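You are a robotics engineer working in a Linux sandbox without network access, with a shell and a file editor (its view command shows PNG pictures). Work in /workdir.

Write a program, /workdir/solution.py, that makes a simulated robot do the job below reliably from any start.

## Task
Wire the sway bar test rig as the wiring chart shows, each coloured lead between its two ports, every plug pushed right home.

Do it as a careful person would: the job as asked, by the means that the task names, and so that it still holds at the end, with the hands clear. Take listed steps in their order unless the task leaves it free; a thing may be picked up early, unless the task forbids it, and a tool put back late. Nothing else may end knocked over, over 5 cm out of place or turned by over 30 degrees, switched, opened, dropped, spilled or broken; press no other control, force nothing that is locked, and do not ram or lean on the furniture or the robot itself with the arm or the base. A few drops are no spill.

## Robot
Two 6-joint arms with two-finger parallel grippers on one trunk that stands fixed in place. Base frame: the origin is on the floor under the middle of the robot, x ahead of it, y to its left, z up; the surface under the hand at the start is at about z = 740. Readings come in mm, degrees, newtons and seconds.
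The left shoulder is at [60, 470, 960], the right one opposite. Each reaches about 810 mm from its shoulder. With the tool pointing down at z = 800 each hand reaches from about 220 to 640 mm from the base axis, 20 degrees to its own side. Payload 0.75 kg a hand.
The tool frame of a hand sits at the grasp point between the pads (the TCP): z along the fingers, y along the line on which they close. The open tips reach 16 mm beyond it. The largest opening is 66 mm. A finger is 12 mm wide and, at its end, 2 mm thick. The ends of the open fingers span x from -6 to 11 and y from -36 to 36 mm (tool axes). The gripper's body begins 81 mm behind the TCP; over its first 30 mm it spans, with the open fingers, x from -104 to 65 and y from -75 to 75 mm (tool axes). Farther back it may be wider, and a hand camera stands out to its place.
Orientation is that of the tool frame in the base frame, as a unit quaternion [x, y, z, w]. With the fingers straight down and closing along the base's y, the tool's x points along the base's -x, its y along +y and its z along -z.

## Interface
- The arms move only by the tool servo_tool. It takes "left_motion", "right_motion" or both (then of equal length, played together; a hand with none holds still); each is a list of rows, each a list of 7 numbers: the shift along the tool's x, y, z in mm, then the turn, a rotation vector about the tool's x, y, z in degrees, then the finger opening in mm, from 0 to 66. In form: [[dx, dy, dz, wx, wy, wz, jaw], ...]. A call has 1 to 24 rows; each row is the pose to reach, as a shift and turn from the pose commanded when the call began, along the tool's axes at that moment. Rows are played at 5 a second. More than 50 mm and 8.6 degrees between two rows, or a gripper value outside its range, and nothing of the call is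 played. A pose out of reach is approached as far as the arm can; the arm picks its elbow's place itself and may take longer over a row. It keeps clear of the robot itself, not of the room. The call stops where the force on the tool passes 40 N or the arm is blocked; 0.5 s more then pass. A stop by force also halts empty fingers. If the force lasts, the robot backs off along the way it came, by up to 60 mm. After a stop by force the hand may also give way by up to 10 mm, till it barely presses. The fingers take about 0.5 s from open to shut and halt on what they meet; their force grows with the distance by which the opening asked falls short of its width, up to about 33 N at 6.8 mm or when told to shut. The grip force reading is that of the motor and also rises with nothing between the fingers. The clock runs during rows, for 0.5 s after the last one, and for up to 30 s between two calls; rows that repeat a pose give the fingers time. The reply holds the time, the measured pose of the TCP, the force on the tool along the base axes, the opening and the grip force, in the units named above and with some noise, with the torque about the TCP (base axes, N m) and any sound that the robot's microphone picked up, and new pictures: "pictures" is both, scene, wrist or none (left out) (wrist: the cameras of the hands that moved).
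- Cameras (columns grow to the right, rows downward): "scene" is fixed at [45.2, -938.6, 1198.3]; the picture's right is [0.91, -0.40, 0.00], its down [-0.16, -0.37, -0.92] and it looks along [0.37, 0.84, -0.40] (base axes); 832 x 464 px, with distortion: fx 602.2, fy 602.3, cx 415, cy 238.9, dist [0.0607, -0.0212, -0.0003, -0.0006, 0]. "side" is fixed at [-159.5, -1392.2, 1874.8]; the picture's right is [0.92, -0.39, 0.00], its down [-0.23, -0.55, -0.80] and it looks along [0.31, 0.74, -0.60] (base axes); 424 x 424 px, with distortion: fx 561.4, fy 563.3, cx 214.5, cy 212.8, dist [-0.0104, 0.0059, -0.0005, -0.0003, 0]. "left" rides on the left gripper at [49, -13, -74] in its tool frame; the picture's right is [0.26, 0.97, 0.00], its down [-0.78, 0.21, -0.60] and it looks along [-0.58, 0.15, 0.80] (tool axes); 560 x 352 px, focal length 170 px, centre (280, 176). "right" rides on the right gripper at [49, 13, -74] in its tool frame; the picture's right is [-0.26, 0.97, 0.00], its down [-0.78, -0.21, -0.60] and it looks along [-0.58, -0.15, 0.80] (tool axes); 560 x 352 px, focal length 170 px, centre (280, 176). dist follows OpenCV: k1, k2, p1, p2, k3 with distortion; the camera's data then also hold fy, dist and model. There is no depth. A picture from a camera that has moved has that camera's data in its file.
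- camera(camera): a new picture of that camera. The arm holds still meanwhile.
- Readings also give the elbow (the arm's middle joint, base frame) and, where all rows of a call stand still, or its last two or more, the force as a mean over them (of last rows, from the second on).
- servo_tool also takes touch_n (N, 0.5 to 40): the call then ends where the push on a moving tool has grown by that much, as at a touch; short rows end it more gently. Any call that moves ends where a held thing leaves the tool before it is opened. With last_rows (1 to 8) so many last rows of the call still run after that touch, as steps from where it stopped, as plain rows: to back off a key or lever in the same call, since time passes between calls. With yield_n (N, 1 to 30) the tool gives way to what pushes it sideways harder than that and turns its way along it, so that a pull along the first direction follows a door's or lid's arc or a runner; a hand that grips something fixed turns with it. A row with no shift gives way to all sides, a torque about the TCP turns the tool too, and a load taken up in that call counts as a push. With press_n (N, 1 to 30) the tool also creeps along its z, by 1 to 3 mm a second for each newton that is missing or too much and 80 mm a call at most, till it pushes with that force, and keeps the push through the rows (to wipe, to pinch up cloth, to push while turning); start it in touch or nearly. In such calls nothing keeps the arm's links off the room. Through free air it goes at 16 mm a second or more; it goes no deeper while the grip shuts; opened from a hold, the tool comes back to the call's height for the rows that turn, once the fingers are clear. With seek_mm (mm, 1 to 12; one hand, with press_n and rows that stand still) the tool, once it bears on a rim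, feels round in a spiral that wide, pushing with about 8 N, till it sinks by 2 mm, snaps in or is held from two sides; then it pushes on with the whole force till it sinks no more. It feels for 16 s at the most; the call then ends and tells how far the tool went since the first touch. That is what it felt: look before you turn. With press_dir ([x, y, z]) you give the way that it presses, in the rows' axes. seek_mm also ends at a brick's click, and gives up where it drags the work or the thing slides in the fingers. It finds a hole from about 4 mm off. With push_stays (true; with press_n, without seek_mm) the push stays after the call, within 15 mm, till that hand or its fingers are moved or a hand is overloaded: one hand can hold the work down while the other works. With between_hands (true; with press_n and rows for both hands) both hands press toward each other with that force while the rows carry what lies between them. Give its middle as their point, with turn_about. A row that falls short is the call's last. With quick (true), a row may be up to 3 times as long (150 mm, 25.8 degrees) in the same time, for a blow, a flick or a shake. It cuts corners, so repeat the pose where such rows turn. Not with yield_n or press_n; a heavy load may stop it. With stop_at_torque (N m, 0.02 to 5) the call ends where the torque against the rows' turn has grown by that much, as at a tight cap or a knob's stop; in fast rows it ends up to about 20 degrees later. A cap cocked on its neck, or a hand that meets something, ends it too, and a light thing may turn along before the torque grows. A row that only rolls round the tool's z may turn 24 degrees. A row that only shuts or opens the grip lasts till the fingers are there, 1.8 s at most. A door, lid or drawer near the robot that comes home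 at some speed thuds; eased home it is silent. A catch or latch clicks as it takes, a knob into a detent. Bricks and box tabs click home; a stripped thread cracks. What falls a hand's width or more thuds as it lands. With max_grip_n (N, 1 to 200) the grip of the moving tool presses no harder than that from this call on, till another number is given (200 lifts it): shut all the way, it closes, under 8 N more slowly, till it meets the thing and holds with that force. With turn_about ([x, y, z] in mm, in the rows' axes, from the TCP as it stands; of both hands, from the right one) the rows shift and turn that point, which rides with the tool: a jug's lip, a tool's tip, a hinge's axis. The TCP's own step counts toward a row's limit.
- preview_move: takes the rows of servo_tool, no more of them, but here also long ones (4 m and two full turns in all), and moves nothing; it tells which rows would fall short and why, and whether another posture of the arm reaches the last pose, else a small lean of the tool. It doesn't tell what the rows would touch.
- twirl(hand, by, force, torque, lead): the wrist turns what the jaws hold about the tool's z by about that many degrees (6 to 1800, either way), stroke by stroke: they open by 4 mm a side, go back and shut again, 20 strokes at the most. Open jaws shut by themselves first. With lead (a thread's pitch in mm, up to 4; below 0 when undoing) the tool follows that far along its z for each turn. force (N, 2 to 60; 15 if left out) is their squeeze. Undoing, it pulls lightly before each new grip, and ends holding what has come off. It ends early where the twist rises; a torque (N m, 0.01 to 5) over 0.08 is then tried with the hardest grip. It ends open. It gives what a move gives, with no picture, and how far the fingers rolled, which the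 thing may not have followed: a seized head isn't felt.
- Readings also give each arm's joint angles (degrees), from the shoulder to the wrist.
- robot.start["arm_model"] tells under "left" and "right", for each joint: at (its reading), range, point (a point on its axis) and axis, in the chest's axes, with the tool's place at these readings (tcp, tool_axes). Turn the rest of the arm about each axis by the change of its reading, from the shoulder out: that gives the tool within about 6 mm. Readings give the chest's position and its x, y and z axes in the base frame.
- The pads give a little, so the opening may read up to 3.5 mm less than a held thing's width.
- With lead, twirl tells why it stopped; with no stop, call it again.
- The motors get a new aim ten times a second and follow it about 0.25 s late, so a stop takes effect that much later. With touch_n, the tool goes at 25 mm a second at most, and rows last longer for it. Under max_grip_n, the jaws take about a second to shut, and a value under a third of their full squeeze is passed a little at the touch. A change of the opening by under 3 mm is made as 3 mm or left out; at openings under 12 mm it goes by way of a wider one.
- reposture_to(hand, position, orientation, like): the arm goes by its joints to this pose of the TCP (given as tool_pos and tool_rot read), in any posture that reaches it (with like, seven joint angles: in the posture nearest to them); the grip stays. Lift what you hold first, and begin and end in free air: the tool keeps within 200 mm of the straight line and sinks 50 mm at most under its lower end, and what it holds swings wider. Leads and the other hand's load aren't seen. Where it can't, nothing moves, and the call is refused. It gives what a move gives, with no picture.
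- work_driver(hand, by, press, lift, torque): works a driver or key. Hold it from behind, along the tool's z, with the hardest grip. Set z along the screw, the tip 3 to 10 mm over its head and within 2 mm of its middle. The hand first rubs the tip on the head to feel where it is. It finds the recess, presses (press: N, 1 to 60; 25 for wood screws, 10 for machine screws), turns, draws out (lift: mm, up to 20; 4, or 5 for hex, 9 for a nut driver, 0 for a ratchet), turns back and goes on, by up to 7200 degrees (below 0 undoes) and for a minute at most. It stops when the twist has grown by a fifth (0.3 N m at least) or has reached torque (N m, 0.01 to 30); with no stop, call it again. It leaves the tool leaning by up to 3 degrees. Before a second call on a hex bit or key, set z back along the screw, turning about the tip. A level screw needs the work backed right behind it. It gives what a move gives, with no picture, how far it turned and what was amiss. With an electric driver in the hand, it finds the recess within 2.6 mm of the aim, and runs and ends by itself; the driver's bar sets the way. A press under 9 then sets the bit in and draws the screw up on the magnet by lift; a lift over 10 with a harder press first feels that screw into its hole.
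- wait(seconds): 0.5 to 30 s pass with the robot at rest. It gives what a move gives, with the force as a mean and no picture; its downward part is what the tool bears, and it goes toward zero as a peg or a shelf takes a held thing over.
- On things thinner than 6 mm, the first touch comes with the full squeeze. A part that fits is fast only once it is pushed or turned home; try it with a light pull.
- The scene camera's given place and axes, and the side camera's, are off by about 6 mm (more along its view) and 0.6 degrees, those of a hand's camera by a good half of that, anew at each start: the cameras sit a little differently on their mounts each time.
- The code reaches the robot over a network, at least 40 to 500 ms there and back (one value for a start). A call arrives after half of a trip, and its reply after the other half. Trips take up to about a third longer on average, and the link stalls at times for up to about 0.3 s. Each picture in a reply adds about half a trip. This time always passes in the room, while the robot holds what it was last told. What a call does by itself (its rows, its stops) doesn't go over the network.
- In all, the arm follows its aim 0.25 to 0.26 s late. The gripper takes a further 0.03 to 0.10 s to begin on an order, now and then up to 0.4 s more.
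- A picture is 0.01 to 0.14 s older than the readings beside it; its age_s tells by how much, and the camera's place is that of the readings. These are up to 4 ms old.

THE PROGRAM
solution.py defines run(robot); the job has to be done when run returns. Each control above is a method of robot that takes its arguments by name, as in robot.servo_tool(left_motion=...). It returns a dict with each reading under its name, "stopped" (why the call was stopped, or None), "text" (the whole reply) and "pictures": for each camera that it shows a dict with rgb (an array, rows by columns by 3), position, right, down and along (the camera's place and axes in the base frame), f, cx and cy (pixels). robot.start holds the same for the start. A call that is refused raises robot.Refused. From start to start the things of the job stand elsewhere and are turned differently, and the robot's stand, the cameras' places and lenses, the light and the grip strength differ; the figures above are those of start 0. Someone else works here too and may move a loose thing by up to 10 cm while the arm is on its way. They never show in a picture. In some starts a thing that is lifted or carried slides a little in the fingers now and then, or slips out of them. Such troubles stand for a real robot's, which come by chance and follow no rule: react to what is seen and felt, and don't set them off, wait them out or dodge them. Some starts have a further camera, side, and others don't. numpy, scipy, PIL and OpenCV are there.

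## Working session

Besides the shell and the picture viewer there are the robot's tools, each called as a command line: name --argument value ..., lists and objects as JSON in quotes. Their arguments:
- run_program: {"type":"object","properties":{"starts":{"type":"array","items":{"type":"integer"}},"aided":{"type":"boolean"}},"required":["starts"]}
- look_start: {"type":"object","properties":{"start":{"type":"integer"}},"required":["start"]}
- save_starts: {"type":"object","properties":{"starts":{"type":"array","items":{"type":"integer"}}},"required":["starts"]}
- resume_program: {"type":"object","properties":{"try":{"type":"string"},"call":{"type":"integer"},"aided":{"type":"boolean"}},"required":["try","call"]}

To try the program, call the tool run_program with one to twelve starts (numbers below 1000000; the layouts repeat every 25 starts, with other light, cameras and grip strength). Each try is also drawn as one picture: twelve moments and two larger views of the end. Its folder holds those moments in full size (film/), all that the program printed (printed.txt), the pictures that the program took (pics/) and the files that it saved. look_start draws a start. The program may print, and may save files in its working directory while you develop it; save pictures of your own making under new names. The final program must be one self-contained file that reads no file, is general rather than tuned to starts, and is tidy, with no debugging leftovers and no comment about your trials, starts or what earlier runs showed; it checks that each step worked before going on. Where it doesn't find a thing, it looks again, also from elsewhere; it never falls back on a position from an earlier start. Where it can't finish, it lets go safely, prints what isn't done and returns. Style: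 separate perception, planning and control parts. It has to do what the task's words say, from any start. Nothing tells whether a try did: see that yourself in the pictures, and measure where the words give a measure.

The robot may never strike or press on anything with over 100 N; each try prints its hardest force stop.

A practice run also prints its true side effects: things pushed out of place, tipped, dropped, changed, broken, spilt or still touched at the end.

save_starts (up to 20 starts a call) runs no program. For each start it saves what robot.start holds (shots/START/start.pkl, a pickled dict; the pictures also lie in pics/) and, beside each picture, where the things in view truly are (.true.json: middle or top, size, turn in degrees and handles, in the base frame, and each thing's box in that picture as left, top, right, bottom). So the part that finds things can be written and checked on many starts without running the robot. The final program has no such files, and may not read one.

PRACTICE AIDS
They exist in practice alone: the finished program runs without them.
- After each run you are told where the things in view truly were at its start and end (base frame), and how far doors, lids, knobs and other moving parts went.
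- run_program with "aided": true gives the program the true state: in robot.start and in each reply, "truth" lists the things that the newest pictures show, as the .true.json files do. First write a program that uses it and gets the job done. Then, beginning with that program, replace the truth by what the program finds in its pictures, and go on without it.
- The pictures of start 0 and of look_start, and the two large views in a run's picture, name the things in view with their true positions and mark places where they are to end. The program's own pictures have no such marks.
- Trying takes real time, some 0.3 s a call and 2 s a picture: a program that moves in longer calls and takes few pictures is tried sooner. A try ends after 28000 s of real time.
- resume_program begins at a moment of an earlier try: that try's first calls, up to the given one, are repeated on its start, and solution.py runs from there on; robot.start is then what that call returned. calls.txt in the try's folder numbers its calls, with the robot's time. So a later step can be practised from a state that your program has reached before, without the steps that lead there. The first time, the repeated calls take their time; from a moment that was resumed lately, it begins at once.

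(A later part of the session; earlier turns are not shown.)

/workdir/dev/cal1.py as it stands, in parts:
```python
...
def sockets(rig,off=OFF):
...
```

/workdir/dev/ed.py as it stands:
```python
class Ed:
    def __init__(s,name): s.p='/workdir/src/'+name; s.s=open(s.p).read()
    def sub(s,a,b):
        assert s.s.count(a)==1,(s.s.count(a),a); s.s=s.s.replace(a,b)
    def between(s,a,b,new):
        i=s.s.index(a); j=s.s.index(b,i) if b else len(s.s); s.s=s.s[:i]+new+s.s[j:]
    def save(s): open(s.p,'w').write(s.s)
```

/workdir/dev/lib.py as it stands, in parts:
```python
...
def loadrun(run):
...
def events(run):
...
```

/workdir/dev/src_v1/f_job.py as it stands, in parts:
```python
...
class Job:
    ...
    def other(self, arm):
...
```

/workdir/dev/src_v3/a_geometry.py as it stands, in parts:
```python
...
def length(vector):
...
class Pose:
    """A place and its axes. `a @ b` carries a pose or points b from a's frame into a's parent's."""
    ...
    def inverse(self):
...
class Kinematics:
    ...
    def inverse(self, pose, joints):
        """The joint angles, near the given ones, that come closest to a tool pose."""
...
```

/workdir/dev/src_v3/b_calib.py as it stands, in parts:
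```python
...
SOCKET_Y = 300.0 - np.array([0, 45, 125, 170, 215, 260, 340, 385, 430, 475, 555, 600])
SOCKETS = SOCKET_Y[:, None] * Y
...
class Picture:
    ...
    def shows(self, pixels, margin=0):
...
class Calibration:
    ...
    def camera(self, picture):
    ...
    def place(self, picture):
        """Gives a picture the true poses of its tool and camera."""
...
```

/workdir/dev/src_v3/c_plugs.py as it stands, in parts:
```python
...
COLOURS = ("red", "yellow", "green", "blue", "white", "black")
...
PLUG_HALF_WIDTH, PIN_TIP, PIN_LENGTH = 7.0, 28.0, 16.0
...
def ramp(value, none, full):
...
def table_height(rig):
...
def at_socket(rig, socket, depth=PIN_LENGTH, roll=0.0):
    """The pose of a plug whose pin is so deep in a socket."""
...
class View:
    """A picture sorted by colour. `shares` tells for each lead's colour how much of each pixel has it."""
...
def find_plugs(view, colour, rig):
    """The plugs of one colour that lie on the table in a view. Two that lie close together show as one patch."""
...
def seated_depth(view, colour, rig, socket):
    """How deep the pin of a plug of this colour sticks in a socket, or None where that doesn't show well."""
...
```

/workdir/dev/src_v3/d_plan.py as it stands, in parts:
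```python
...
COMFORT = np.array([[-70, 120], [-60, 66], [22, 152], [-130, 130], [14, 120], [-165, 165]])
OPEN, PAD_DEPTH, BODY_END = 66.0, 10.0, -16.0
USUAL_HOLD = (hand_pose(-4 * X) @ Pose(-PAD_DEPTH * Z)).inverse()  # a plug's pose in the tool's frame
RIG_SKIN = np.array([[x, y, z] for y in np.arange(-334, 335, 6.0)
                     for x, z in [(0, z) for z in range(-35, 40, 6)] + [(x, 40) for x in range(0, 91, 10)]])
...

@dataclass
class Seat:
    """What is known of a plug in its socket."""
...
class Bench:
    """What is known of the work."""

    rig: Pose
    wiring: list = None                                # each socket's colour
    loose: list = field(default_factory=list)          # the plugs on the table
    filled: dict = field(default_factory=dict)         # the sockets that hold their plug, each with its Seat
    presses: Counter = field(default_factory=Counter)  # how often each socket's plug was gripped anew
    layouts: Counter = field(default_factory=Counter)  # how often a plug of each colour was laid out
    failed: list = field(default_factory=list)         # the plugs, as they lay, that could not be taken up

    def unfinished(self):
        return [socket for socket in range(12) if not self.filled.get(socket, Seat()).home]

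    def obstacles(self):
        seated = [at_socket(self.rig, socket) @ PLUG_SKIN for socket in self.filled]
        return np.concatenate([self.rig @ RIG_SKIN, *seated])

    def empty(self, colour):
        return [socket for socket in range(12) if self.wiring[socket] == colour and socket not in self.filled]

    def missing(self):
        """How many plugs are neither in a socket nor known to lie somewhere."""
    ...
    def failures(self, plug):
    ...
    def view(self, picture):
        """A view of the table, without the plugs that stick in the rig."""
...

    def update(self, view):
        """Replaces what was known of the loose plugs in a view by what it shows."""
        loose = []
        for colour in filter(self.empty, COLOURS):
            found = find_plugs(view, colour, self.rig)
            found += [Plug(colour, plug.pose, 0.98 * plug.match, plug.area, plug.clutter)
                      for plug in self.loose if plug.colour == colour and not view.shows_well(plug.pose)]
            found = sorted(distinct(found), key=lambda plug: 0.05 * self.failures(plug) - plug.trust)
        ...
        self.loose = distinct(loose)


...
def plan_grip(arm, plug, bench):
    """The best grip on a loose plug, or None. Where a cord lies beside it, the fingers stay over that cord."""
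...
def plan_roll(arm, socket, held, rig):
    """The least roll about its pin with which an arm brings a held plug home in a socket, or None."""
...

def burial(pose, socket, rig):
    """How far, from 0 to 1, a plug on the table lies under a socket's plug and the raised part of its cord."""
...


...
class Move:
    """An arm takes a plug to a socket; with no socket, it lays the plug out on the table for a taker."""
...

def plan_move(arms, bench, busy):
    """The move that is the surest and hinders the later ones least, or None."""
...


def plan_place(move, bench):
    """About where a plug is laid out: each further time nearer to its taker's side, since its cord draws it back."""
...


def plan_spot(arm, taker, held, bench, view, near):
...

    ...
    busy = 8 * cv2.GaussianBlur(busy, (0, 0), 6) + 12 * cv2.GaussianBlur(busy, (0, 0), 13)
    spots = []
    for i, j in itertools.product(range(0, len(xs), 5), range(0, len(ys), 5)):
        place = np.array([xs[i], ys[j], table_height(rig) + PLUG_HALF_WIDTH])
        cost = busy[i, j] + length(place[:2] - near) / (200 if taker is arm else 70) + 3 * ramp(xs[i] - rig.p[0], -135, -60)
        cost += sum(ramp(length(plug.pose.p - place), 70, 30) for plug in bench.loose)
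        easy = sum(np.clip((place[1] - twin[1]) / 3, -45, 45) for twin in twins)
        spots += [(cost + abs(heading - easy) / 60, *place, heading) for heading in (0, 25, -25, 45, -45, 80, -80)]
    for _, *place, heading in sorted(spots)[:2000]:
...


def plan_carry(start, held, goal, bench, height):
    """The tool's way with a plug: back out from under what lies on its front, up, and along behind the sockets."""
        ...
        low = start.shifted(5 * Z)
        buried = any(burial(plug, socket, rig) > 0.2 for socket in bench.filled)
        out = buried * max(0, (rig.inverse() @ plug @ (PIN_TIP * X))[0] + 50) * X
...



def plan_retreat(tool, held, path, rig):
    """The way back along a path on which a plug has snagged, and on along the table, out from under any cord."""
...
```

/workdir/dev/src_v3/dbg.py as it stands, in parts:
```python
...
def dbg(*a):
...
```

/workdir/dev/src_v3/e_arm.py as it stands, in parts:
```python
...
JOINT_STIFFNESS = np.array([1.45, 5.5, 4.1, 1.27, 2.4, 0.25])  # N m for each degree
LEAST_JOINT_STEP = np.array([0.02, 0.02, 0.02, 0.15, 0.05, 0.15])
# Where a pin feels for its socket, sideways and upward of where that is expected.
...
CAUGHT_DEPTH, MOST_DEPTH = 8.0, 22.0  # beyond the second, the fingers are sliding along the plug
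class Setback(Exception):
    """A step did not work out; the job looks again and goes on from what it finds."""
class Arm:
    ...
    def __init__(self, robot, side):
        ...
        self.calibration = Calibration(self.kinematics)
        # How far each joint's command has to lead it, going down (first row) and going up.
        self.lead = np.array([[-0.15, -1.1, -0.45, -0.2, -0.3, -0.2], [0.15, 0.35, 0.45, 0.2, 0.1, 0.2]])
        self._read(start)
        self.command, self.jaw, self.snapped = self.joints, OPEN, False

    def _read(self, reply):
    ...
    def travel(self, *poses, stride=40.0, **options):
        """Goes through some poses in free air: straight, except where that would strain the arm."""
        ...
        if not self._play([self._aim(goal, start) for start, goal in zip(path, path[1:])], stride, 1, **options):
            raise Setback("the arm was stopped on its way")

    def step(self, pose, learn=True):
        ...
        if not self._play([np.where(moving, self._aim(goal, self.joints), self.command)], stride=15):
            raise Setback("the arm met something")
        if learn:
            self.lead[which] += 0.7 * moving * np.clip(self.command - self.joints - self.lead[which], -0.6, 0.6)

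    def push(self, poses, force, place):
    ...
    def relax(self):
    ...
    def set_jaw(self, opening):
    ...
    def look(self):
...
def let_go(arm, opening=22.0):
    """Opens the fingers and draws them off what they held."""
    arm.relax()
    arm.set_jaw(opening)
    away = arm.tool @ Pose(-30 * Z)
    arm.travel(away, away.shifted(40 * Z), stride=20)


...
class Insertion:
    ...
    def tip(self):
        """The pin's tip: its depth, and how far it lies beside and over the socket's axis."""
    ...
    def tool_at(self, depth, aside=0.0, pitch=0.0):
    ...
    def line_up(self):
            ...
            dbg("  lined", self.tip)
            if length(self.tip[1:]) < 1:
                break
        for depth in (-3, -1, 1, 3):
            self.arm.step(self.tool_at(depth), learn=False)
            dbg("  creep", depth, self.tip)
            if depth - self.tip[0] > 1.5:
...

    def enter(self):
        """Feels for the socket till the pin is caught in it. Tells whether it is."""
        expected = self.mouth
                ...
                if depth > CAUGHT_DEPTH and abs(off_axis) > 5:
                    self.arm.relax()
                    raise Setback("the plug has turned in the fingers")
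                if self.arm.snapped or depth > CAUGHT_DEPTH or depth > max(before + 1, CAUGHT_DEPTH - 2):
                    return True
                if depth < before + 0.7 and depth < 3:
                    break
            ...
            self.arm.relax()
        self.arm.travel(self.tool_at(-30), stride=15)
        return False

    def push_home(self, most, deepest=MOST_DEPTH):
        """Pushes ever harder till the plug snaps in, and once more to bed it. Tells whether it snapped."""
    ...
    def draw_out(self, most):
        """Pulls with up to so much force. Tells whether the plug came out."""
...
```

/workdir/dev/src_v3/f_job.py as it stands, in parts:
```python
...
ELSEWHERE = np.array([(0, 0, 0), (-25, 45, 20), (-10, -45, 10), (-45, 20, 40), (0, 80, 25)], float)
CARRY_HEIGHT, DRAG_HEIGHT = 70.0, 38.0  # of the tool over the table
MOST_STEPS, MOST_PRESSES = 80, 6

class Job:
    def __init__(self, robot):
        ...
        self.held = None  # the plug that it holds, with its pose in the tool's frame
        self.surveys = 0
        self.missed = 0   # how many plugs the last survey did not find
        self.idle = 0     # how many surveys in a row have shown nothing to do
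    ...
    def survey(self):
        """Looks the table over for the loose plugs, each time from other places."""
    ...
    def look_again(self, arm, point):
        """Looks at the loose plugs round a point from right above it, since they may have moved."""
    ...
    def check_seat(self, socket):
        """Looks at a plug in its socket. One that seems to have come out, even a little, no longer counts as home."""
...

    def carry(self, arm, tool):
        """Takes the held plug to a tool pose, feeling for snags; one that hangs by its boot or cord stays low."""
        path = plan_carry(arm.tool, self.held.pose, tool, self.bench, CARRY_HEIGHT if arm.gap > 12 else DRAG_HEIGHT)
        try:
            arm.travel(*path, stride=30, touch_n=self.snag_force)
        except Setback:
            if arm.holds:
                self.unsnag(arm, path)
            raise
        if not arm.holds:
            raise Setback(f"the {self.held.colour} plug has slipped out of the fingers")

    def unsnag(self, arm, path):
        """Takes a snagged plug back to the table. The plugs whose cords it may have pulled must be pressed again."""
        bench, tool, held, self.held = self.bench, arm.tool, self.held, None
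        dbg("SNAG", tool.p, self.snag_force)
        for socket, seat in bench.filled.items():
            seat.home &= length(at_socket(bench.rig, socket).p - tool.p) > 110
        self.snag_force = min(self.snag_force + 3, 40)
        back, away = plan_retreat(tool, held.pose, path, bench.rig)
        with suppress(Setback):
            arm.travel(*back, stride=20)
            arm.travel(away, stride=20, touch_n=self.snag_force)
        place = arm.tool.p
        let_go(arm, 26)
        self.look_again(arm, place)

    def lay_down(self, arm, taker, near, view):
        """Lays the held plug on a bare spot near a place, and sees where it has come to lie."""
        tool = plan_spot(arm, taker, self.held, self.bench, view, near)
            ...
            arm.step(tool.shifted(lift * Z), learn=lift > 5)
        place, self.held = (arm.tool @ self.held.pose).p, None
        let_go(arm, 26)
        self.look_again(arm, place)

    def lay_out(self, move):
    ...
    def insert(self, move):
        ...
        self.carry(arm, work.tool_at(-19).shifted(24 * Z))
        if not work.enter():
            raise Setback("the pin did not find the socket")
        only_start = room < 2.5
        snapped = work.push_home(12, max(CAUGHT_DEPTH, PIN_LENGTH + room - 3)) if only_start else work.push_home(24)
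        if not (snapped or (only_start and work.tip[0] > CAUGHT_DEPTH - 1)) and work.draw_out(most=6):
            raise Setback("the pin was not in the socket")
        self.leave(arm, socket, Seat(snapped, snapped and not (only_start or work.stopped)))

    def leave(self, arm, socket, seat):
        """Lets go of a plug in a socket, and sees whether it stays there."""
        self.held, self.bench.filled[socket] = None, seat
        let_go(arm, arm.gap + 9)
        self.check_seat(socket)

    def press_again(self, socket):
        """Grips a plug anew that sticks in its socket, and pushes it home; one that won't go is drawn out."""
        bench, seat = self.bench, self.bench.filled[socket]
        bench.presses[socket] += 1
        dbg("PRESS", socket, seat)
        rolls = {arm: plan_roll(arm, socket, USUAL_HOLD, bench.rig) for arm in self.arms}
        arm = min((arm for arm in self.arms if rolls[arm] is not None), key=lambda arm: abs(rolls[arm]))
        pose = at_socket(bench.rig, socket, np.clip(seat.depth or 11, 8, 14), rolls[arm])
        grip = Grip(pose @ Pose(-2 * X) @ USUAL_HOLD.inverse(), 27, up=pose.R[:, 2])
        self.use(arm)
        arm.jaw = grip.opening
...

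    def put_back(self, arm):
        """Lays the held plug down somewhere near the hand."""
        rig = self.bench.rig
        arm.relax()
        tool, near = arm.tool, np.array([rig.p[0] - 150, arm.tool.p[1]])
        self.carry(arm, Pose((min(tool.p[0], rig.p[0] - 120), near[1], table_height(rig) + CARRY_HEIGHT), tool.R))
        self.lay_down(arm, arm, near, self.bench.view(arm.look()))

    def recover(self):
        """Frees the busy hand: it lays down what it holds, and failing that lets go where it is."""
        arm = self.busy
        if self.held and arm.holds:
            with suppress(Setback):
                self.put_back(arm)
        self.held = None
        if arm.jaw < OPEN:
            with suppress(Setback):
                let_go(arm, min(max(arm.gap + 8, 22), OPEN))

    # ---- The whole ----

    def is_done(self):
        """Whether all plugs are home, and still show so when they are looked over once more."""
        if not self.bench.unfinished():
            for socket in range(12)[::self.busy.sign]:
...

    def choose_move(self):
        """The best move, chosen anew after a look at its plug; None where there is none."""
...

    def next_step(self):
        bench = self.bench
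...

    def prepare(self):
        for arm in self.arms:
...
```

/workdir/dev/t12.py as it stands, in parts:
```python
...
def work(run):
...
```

```bash
cd /workdir/dev; cat > e7a.py <<'EOF'
from ed import Ed
e = Ed('d_plan.py')
e.sub('''    wiring: list = None                                # each socket's colour
''', '''    wiring: list = None                                # each socket's colour
    order: tuple = COLOURS                             # in which the leads are to be wired
''')
e.sub('''    def empty(self, colour):
        return [socket for socket in range(12) if self.wiring[socket] == colour and socket not in self.filled]
''', '''    def sockets(self, colour):
        return [socket for socket in range(12) if self.wiring[socket] == colour]

    def empty(self, colour):
        return [socket for socket in self.sockets(colour) if socket not in self.filled]

    def doubt(self, place):
        """Notes that a hand was held up at a place, so that the leads which run past it may have been pulled."""
        y = (self.rig.inverse() @ place)[1]
        for socket, seat in self.filled.items():
            upper, lower = SOCKET_Y[self.sockets(self.wiring[socket])]
            seat.home &= not lower - 50 < y < upper + 50
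''')
e.between('def burial(', '@dataclass\nclass Move', '''def burial(place, socket, rig):
    """How far, from 0 to 1, a place on the table lies under a socket's plug and the raised part of its cord."""
    x, y, _ = (rig.inverse() @ place - SOCKETS[socket]).T
    return np.exp(-(y / 36) ** 4) * ramp(x, -135, -70)


def caught(place, colour, wired, bench):
    """How far, from 0 to 1, a plug of one colour at a place is caught once the lead of another is wired.

    That lead and the rig form a loop. A plug that lies in it and must go to a socket outside would hook its cord.
    """
    (x, y, _), (first, last) = (bench.rig.inverse() @ place).T, bench.sockets(wired)
    inside = ramp(x, -175, -140) * ramp(np.minimum(SOCKET_Y[first] - y, y - SOCKET_Y[last]), -35, -10)
    stays = all(first < socket < last for socket in bench.sockets(colour))
    return np.max([inside * (not stays), burial(place, first, bench.rig), burial(place, last, bench.rig)], axis=0)


def plan_order(bench):
    """The order of the leads that catches the fewest plugs. Begun ones come first, and the rest isn't changed idly."""
    harm = {(first, later): sum(caught(plug.pose.p, later, first, bench) for plug in bench.loose if plug.colour == later)
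            + 0.1 * (bench.order.index(first) > bench.order.index(later))
            for first, later in itertools.permutations(COLOURS, 2)}
    empty = {colour: len(bench.empty(colour)) for colour in COLOURS}
    return min(itertools.permutations(COLOURS), key=lambda order: (
        [empty[colour] for colour in order], sum(harm[pair] for pair in itertools.combinations(order, 2))))


def awkwardness(plug, socket, bench):
    """How much a plug's way to a socket would twist its lead, or drag or cover its loose twin."""
    twin = next((other.pose.p for other in bench.loose if other.colour == plug.colour and other is not plug), None)
    if twin is None:
        return 0.0
    seated, on_the_left = at_socket(bench.rig, socket).p, plug.pose.p[1] > twin[1]
    swaps_ends = on_the_left != (socket == bench.sockets(plug.colour)[0])
    passes_twin = on_the_left != (seated[1] > twin[1])
    return length(twin - seated) / 250 + 1.0 * swaps_ends + 1.5 * passes_twin + 2 * burial(twin, socket, bench.rig)


''')
e.between('def plan_move(', 'def plan_place(', '''def grip_options(arms, plugs, bench, busy):
    """The ways to take up any of some plugs, as (cost, arm, plug, whether the grip is firm)."""
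    for arm, plug in itertools.product(arms, plugs):
        grip = plan_grip(arm, plug, bench)
        if grip:
            risk = grip.cost + 0.5 * bench.failures(plug) + 2 * (1 - plug.trust)
            yield risk + 0.2 * (arm is not busy), arm, plug, grip.firm


def plan_lead(arms, colour, bench, busy):
    """The best next move of a lead's own, or None."""
    moves, plugs = [], [plug for plug in bench.loose if plug.colour == colour]
    for (cost, arm, plug, firm), socket in itertools.product(grip_options(arms, plugs, bench, busy), bench.empty(colour)):
        cost += awkwardness(plug, socket, bench)
        rolls = {taker: plan_roll(taker, socket, USUAL_HOLD, bench.rig) for taker in arms}
        if not firm:
            moves.append(Move(cost + 2.5, arm, plug, taker=arm))
        elif rolls[arm] is not None:
            moves.append(Move(cost + abs(rolls[arm]) / 40, arm, plug, socket))
        else:
            moves += [Move(cost + 2.5, arm, plug, taker=taker) for taker in arms if rolls[taker] is not None]
    return min(moves, key=lambda move: move.cost, default=None)


def plan_move(arms, bench, busy):
    """The next move, or None. The leads are wired one by one, and what each would catch is first laid aside."""
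    bench.order = plan_order(bench)
    move = next(filter(None, (plan_lead(arms, colour, bench, busy) for colour in bench.order)), None)
    if move is None or move.socket is None:
        return move

    def in_the_way(plug):
        if plug is move.plug or bench.failures(plug) >= 3 or bench.layouts[plug.colour] >= MOST_LAYOUTS:
            return False
        if plug.colour == move.plug.colour:
            return burial(plug.pose.p, move.socket, bench.rig) > 0.4
        return caught(plug.pose.p, plug.colour, move.plug.colour, bench) > 0.4

    clearings = [Move(cost + 3 * (not firm), arm, plug, taker=arm)
                 for cost, arm, plug, firm in grip_options(arms, filter(in_the_way, bench.loose), bench, busy)]
    return min(clearings, key=lambda move: move.cost, default=move)


''')
e.sub('''    spots = []
    for i, j in itertools.product(range(0, len(xs), 5), range(0, len(ys), 5)):
''', '''    spots, earlier = [], bench.order[:bench.order.index(held.colour)]
    for i, j in itertools.product(range(0, len(xs), 5), range(0, len(ys), 5)):
''')
e.sub('''        cost += sum(ramp(length(plug.pose.p - place), 70, 30) for plug in bench.loose)
''', '''        cost += sum(ramp(length(plug.pose.p - place), 70, 30) for plug in bench.loose)
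        cost += 2 * max((caught(place + 15 * X, held.colour, colour, bench) for colour in earlier), default=0)
''')
e.sub('buried = any(burial(plug, socket, rig)', 'buried = any(burial(plug.p, socket, rig)')
e.sub('''OPEN, PAD_DEPTH, BODY_END = 66.0, 10.0, -16.0
''', '''OPEN, PAD_DEPTH, BODY_END = 66.0, 10.0, -16.0
MOST_LAYOUTS = 5
''')
e.sub('''[goal]



def''', '''[goal]


def''')
e.save()
EOF
python3 e7a.py; cd ..; python3 dev/t4.py 021_start33 021_start35 021_start50 021_start52 021_start53 021_start54 021_start55 021_start56 021_start57 021_start59 021_start61 021_start76
```

```text
Still running in the background as job /tmp/bash_jobs.1000/d16500c2cc6b (pid 6941).
```

```bash
sleep 60; cat /tmp/bash_jobs.1000/d16500c2cc6b/stdout /tmp/bash_jobs.1000/d16500c2cc6b/stderr; nproc; uptime
```

```text
2
 05:34:48 up  8:29,  0 users,  load average: 1.01, 0.95, 0.69
```

```bash
kill -- -$(cat /tmp/bash_jobs.1000/d16500c2cc6b/pid); cd /workdir; time timeout 300 python3 -u dev/t4.py 021_start33 021_start57
```

```text
021_start33 12
l yellow[495,204]>None 0.1 | spot [371. 294.] 0 | l red[470,76]>2 0.4 | l red[507,128]>0 0.2 | l white[454,16]>3 0.9 | r white[472,-37]>8 0.6 | r black[471,-160]>7 0.7 | r black[448,-108]>4 0.4 | l yellow[371,294]>1 2.2 | l yellow[470,256]>None 2.6 | spot [351.  50.] 0 | r yellow[351,50]>6 0.2 | r blue[384,-364]>None 0.3 | spot [ 371. -494.] 0 | r green[473,-336]>10 0.7 | r green[439,-294]>5 0.3 | r blue[409,-433]>9 1.4 | r blue[371,-494]>11 0.0 3
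021_start57 12
l yellow[505,224]>None 0.2 | spot [352. 334.] 0 | l red[495,70]>2 0.4 | l red[498,126]>0 0.1 | r black[439,-224]>None 0.7 | spot [ 372. -244.] 0 | r white[463,-100]>8 1.2 | r white[445,-45]>3 0.8 | r black[450,-167]>None 0.2 | spot [ 312. -277.] 0 | r black[372,-244]>4 1.6 | r black[312,-277]>7 0.0 | l yellow[352,334]>1 2.2 | l yellow[500,279]>None 2.6 | spot [362.  10.] -45 | r yellow[362,10]>6 0.2 | r green[505,-330]>10 0.7 | r green[487,-277]>5 0.2 | r blue[467,-397]>9 1.0 | r blue[483,-452]>11 0.3 3
real	1m12.411s
user	1m13.309s
sys	0m0.966s
```

```bash
cd /workdir/dev; cat > e7b.py <<'EOF'
from ed import Ed
e = Ed('d_plan.py')
e.sub('1.5 * passes_twin + 2 * burial(twin', '1.5 * passes_twin + 5 * burial(twin')
e.sub('''    def update(self, view):
        """Replaces what was known of the loose plugs in a view by what it shows."""
        loose = []
        for colour in filter(self.empty, COLOURS):
            found = find_plugs(view, colour, self.rig)
''', '''    def sticks_in_rig(self, plug, view):
        """Whether a plug that seems to lie at the rig's foot sticks in a socket; if so, that is noted."""
        for socket in self.empty(plug.colour):
            near = length((at_socket(self.rig, socket).p - plug.pose.p)[:2]) < 25 and self.presses[socket] < 3
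            depth = near and seated_depth(View(view.picture, self.rig), plug.colour, self.rig, socket)
            if depth and depth > 6:
                dbg("STICKS", socket, depth)
                self.filled[socket] = Seat(depth=depth)
                return True
        return False

    def update(self, view):
        """Replaces what was known of the loose plugs in a view by what it shows."""
        loose = []
        for colour in filter(self.empty, COLOURS):
            found = [plug for plug in find_plugs(view, colour, self.rig) if not self.sticks_in_rig(plug, view)]
''')
e.save()

e = Ed('e_arm.py')
e.sub('''LEAST_JOINT_STEP =''', '''# How far each joint's command has to lead it, going down (first row) and going up, and by how much that may vary.
USUAL_LEAD = np.array([[-0.15, -1.1, -0.45, -0.2, -0.3, -0.2], [0.15, 0.35, 0.45, 0.2, 0.1, 0.2]])
LEAD_RANGE = np.array([1.2, 0.9, 1.1, 2.0, 1.1, 1.8])
LEAST_JOINT_STEP =''')
e.sub('''        # How far each joint's command has to lead it, going down (first row) and going up.
        self.lead = np.array([[-0.15, -1.1, -0.45, -0.2, -0.3, -0.2], [0.15, 0.35, 0.45, 0.2, 0.1, 0.2]])
        self._read(start)
''', '''        self.lead = USUAL_LEAD.copy()
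        self.hold_ups = []  # the places at which the tool was stopped in what should have been free air
        self._read(start)
''')
e.sub('''            raise Setback("the arm was stopped on its way")
''', '''            self.give_up("the arm was stopped on its way")
''')
e.sub('''            raise Setback("the arm met something")
        if learn:
            self.lead[which] += 0.7 * moving * np.clip(self.command - self.joints - self.lead[which], -0.6, 0.6)
''', '''            self.give_up("the arm met something")
        if learn:
            self.lead[which] += 0.7 * moving * np.clip(self.command - self.joints - self.lead[which], -0.6, 0.6)
            self.limit_lead(1.0)

    def limit_lead(self, share):
        self.lead = USUAL_LEAD + np.clip(self.lead - USUAL_LEAD, -share * LEAD_RANGE, share * LEAD_RANGE)

    def give_up(self, reason):
        self.hold_ups.append(self.tool.p)
        raise Setback(reason)
''')
e.sub('''    arm.set_jaw(opening)
    away =''', '''    arm.set_jaw(opening)
    arm.limit_lead(0.6)
    away =''')
e.sub('''            if length(self.tip[1:]) < 1:
                break
        for depth in (-3''', '''            if length(self.tip[1:]) < 1:
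                break
        if length(self.tip - [-6, 0, 0]) > 7:
            self.arm.give_up("the plug is held back by its cord")
        for depth in (-3''')
e.sub('''                    self.arm.relax()
                    raise Setback("the plug has turned in the fingers")
                if self.arm.snapped or depth > CAUGHT_DEPTH or depth > max(before + 1, CAUGHT_DEPTH - 2):
                    return True
''', '''                    raise Setback("the plug has turned in the fingers")
                if self.arm.snapped or depth > CAUGHT_DEPTH or depth > max(before + 1, CAUGHT_DEPTH - 2):
                    return
''')
e.sub('''        """Feels for the socket till the pin is caught in it. Tells whether it is."""''', '''        """Feels for the socket till the pin is caught in it."""''')
e.sub('''        self.arm.travel(self.tool_at(-30), stride=15)
        return False
''', '''        raise Setback("the pin did not find the socket")
''')
e.save()

e = Ed('f_job.py')
e.between('    def carry(', '    def lay_down(', '''    def carry(self, arm, tool):
        """Takes the held plug to a tool pose, feeling for snags; one that hangs by its boot or cord stays low."""
        self.way = plan_carry(arm.tool, self.held.pose, tool, self.bench, CARRY_HEIGHT if arm.gap > 12 else DRAG_HEIGHT)
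        try:
            arm.travel(*self.way, stride=30, touch_n=self.snag_force)
        except Setback:
            self.snag_force = min(self.snag_force + 3, 40)
            raise
        if not arm.holds:
            raise Setback(f"the {self.held.colour} plug has slipped out of the fingers")

    def take_back(self, arm):
        """Takes the held plug back to the table by the way it came, which undoes a snag."""
        back, away = plan_retreat(arm.tool, self.held.pose, self.way, self.bench.rig)
        dbg("SNAG", arm.tool.p, self.snag_force)
        with suppress(Setback):
            arm.travel(*back, stride=20)
            arm.travel(away, stride=20, touch_n=self.snag_force)
        self.drop_off(arm)

    def drop_off(self, arm):
        """Lets go of the held plug on the table, and sees where it has come to lie."""
        place, self.held, self.way = (arm.tool @ self.held.pose).p, None, None
        let_go(arm, 26)
        self.look_again(arm, place)

''')
e.sub('''        place, self.held = (arm.tool @ self.held.pose).p, None
        let_go(arm, 26)
        self.look_again(arm, place)
''', '''        self.drop_off(arm)
''')
e.sub('''        """Lays the held plug on a bare spot near a place, and sees where it has come to lie."""''', '''        """Lays the held plug on a bare spot near a place."""''')
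e.between('        if not work.enter():', '    def press_again(', '''        only_start = room < 2.5
        try:
            work.enter()
            work.push_home(*((12, max(CAUGHT_DEPTH, PIN_LENGTH + room - 3)) if only_start else (24, MOST_DEPTH)))
            if not (arm.snapped or (only_start and work.tip[0] > CAUGHT_DEPTH - 1)):
                raise Setback("the plug did not go in")
        except Setback as setback:
            dbg("  TROUBLE", setback, work.tip)
            if not arm.holds or work.tip[0] < 3 or (not arm.snapped and work.draw_out(most=6)):
                raise
            work.stopped = True
        self.leave(arm, socket, Seat(arm.snapped, arm.snapped and not (only_start or work.stopped)))

    def leave(self, arm, socket, seat):
        """Lets go of a plug in a socket, and sees whether it stays there."""
        self.held, self.way, self.bench.filled[socket] = None, None, seat
        let_go(arm, arm.gap + 9)
        self.check_seat(socket)
        if seat.home:
            self.bench.presses[socket] = 0

''')
e.between('    def put_back(', '    # ---- The whole', '''    def put_back(self, arm):
        """Lays the held plug down somewhere near the hand."""
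        rig, tool = self.bench.rig, arm.tool
        near = np.array([rig.p[0] - 150, tool.p[1]])
        self.carry(arm, Pose((min(tool.p[0], rig.p[0] - 120), near[1], table_height(rig) + CARRY_HEIGHT), tool.R))
        self.lay_down(arm, arm, near, self.bench.view(arm.look()))

    def recover(self):
        """Frees the busy hand: it lays down what it holds, and failing that lets go where it is."""
        arm = self.busy
        for _ in range(2):
            if self.held and arm.holds:
                with suppress(Setback):
                    arm.relax()
                    (self.take_back if self.way else self.put_back)(arm)
        self.held = self.way = None
        if arm.jaw < OPEN:
            with suppress(Setback):
                let_go(arm, min(max(arm.gap + 8, 22), OPEN))
        for arm in self.arms:
            while arm.hold_ups:
                self.bench.doubt(arm.hold_ups.pop())

''')
e.between('    def is_done(', '    def choose_move(', '''    def look_over(self):
        """Looks at all plugs in the rig once more. Tells whether that has cast doubt on one."""
        before = self.bench.unfinished()
        for socket in sorted(self.bench.filled)[::self.busy.sign]:
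            self.check_seat(socket)
        return self.bench.unfinished() != before

''')
e.between('    def next_step(', '    def prepare(', '''    def press_next(self, snapped):
        """Presses a plug that isn't known to be home and has, or has not, snapped in. Tells whether there was one."""
        bench = self.bench
        due = [socket for socket, seat in sorted(bench.filled.items())
               if not seat.home and seat.snapped == snapped and bench.presses[socket] < MOST_PRESSES[snapped]]
        if due:
            self.press_again(min(due, key=bench.presses.__getitem__))
        return bool(due)

    def move_next(self):
        """Makes the next move with a loose plug, or looks for one. Tells whether there was anything to try."""
        bench = self.bench
        if len(bench.filled) == 12 or self.idle >= len(ELSEWHERE):
            return False
        if bench.missing() > self.missed:
            self.survey()
        move = self.choose_move()
        self.idle = 0 if move else self.idle + 1
        if move is None:
            self.survey()
        else:
            dbg("MOVE", move.arm.side, move.plug.colour, move.plug.pose.p[:2], move.socket, move.taker and "LAYOUT " + move.taker.side, move.cost)
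            (self.lay_out if move.taker else self.insert)(move)
        return True

    def wire(self):
        """Plugs that have snapped in but may have been pulled since are pressed last, when nothing else can pull."""
        for _ in range(MOST_STEPS):
            try:
                if not (self.press_next(False) or self.move_next() or self.press_next(True) or self.look_over()):
                    return
            except Setback as setback:
                dbg("SETBACK", setback)
                self.recover()

''')
e.sub('MOST_STEPS, MOST_PRESSES = 80, 6', '''MOST_STEPS = 100
MOST_PRESSES = {False: 6, True: 3}  # in a row, of a plug that has not, or has, snapped in''')
e.sub('''        self.surveys = 0
''', '''        self.way = None   # the tool poses by which it has carried that plug
        self.surveys = 0
''')
e.save()
EOF
python3 e7b.py; cd ..; ./build.sh; grep -n "def push_home" -A16 src/e_arm.py; cat dev/brief.py
```

```text
242:    def push_home(self, most, deepest=MOST_DEPTH):
243-        """Pushes ever harder till the plug snaps in, and once more to bed it. Tells whether it snapped."""
244-        for force, sway, rock in FURTHER_PUSHES:
245-            if self.arm.snapped:
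246-                self.bear(force, 0, 2)
247-                break
248-            if force > most or self.tip[0] > deepest:
249-                break
250-            self.bear(force, sway, rock)
251-            if self.stopped:
252-                break
253-        self.arm.relax()
254-        return self.arm.snapped
255-
256-    def draw_out(self, most):
257-        """Pulls with up to so much force. Tells whether the plug came out."""
258-        start = self.tip[0]
import sys,subprocess,re
out=subprocess.run(['python3','/workdir/dev/show.py']+sys.argv[1:],capture_output=True,text=True).stdout.split('\n')
last=None; n=0
for l in out:
    w=l.split()
    if len(w)<2: continue
    if w[1]=='rings': continue
    l=re.sub(r'\| lined \[[^\]]*\] ','',l); l=re.sub(r'\| creep \S+ \[[^\]]*\]','|',l); l=re.sub(r'(plug \[[^\]]*) 7\d\d\.?\d?\]',r'\1]',l); l=l.replace(' None','').replace(' moved',' mv')
    if w[1]=='MOVE' and 'SNAP' in l and 'touch' not in l and 'STOP' not in l and l.count('seated')==1:
        m=re.search(r'push (\d+) \[(\S+)',l); s=re.search(r'seated (.*)',l); l=' '.join(w[:1]+[w[2][0]]+w[3:7])+' ok %sN d%s seen %s'%(m[1],m[2],' '.join(s[1].split()[2:]))
    if w[1]=='survey' and last=='survey': n+=1; continue
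    if n: print('   (+%d surveys)'%n); n=0
    last=w[1]; print(l[:520])
if n: print('   (+%d surveys)'%n)
```

```bash
cd /workdir/dev; cat > e7c.py <<'EOF'
from ed import Ed
e = Ed('d_plan.py')
e.sub('''    failed: list =''', '''    mishaps: Counter = field(default_factory=Counter)  # how often a move with a plug of each colour went wrong
    failed: list =''')
e.sub('''    move = next(filter(None, (plan_lead(arms, colour, bench, busy) for colour in bench.order)), None)
''', '''    colours = sorted(bench.order, key=lambda colour: bench.mishaps[colour] // 8)
    move = next(filter(None, (plan_lead(arms, colour, bench, busy) for colour in colours)), None)
''')
e.save()
e = Ed('f_job.py')
e.sub('''        if move is None:
            self.survey()
        else:
            dbg("MOVE", move.arm.side, move.plug.colour, move.plug.pose.p[:2], move.socket, move.taker and "LAYOUT " + move.taker.side, move.cost)
            (self.lay_out if move.taker else self.insert)(move)
        return True
''', '''        if move is None:
            self.survey()
            return True
        dbg("MOVE", move.arm.side, move.plug.colour, move.plug.pose.p[:2], move.socket, move.taker and "LAYOUT " + move.taker.side, move.cost)
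        try:
            (self.lay_out if move.taker else self.insert)(move)
        except Setback:
            bench.mishaps[move.plug.colour] += 1
            raise
        return True
''')
e.save()
EOF
python3 e7c.py; cd ..; ./build.sh; cat > dev/t13.py <<'EOF'
from lib import *
W='red yellow red white black green yellow black white blue green blue'.split()
for run in sys.argv[1:]:
    P,rig,cal,log=loadrun(run)
    ev=events(run)
    seated={}
    for c,k,l in ev:
        if k=='seated': seated.setdefault(int(l.split()[2]),c)
    for p in P[21:]:
        b=Bench(rig,W); v=None
        for s in range(12):
            pos=at_socket(rig,s).p
            if length((p.camera.p-pos)[:2])>130 or p.gap<25: continue
            d=seated_depth(View(p,rig),W[s],rig,s)
            true=seated.get(s,9999)<=p.call
            if (d is not None and not true): print(run,p.call,s,'NOT SEATED depth',round(d,1),flush=True)
            if true and seated[s]==p.call:
                f=[q for q in find_plugs(b.view(p),W[s],rig) if length((q.pose.p-pos)[:2])<40]
                print(run,p.call,s,'seated',d and round(d,1),[((q.pose.p-pos)[:2].round().tolist(),round(q.trust,2)) for q in f],flush=True)
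EOF
timeout 550 python3 dev/t13.py 021_start61
```

```text
021_start61 62 2 NOT SEATED depth -13.5
021_start61 99 11 seated 13.9 [([3.0, -2.0], np.float32(0.95))]
021_start61 129 10 seated 13.6 [([4.0, -2.0], np.float32(0.94))]
021_start61 157 7 seated 15.9 [([4.0, -3.0], np.float64(0.85))]
021_start61 186 1 seated None []
021_start61 214 2 seated 13.9 [([10.0, 2.0], np.float64(0.7))]
021_start61 247 5 seated 14.8 [([11.0, -3.0], np.float64(0.71))]
021_start61 277 9 seated 14.8 [([4.0, -3.0], np.float64(0.94))]
021_start61 305 4 seated None [([16.0, -3.0], np.float64(0.43))]
021_start61 334 8 seated 14.0 [([2.0, -3.0], np.float32(0.86))]
021_start61 486 3 NOT SEATED depth 8.4
021_start61 503 3 NOT SEATED depth 10.0
021_start61 520 3 NOT SEATED depth 10.0
021_start61 536 3 NOT SEATED depth 7.0
021_start61 538 3 NOT SEATED depth 10.1
021_start61 547 3 NOT SEATED depth 8.6
021_start61 658 0 seated 15.1 [([4.0, 2.0], np.float32(0.88))]
021_start61 728 6 seated 13.6 [([3.0, -3.0], np.float32(0.83))]
021_start61 730 3 NOT SEATED depth 8.8
021_start61 744 3 NOT SEATED depth 9.3
021_start61 754 3 NOT SEATED depth 6.4
021_start61 764 3 NOT SEATED depth 7.6
021_start61 843 3 seated None [([9.0, 7.0], np.float64(0.56))]
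```

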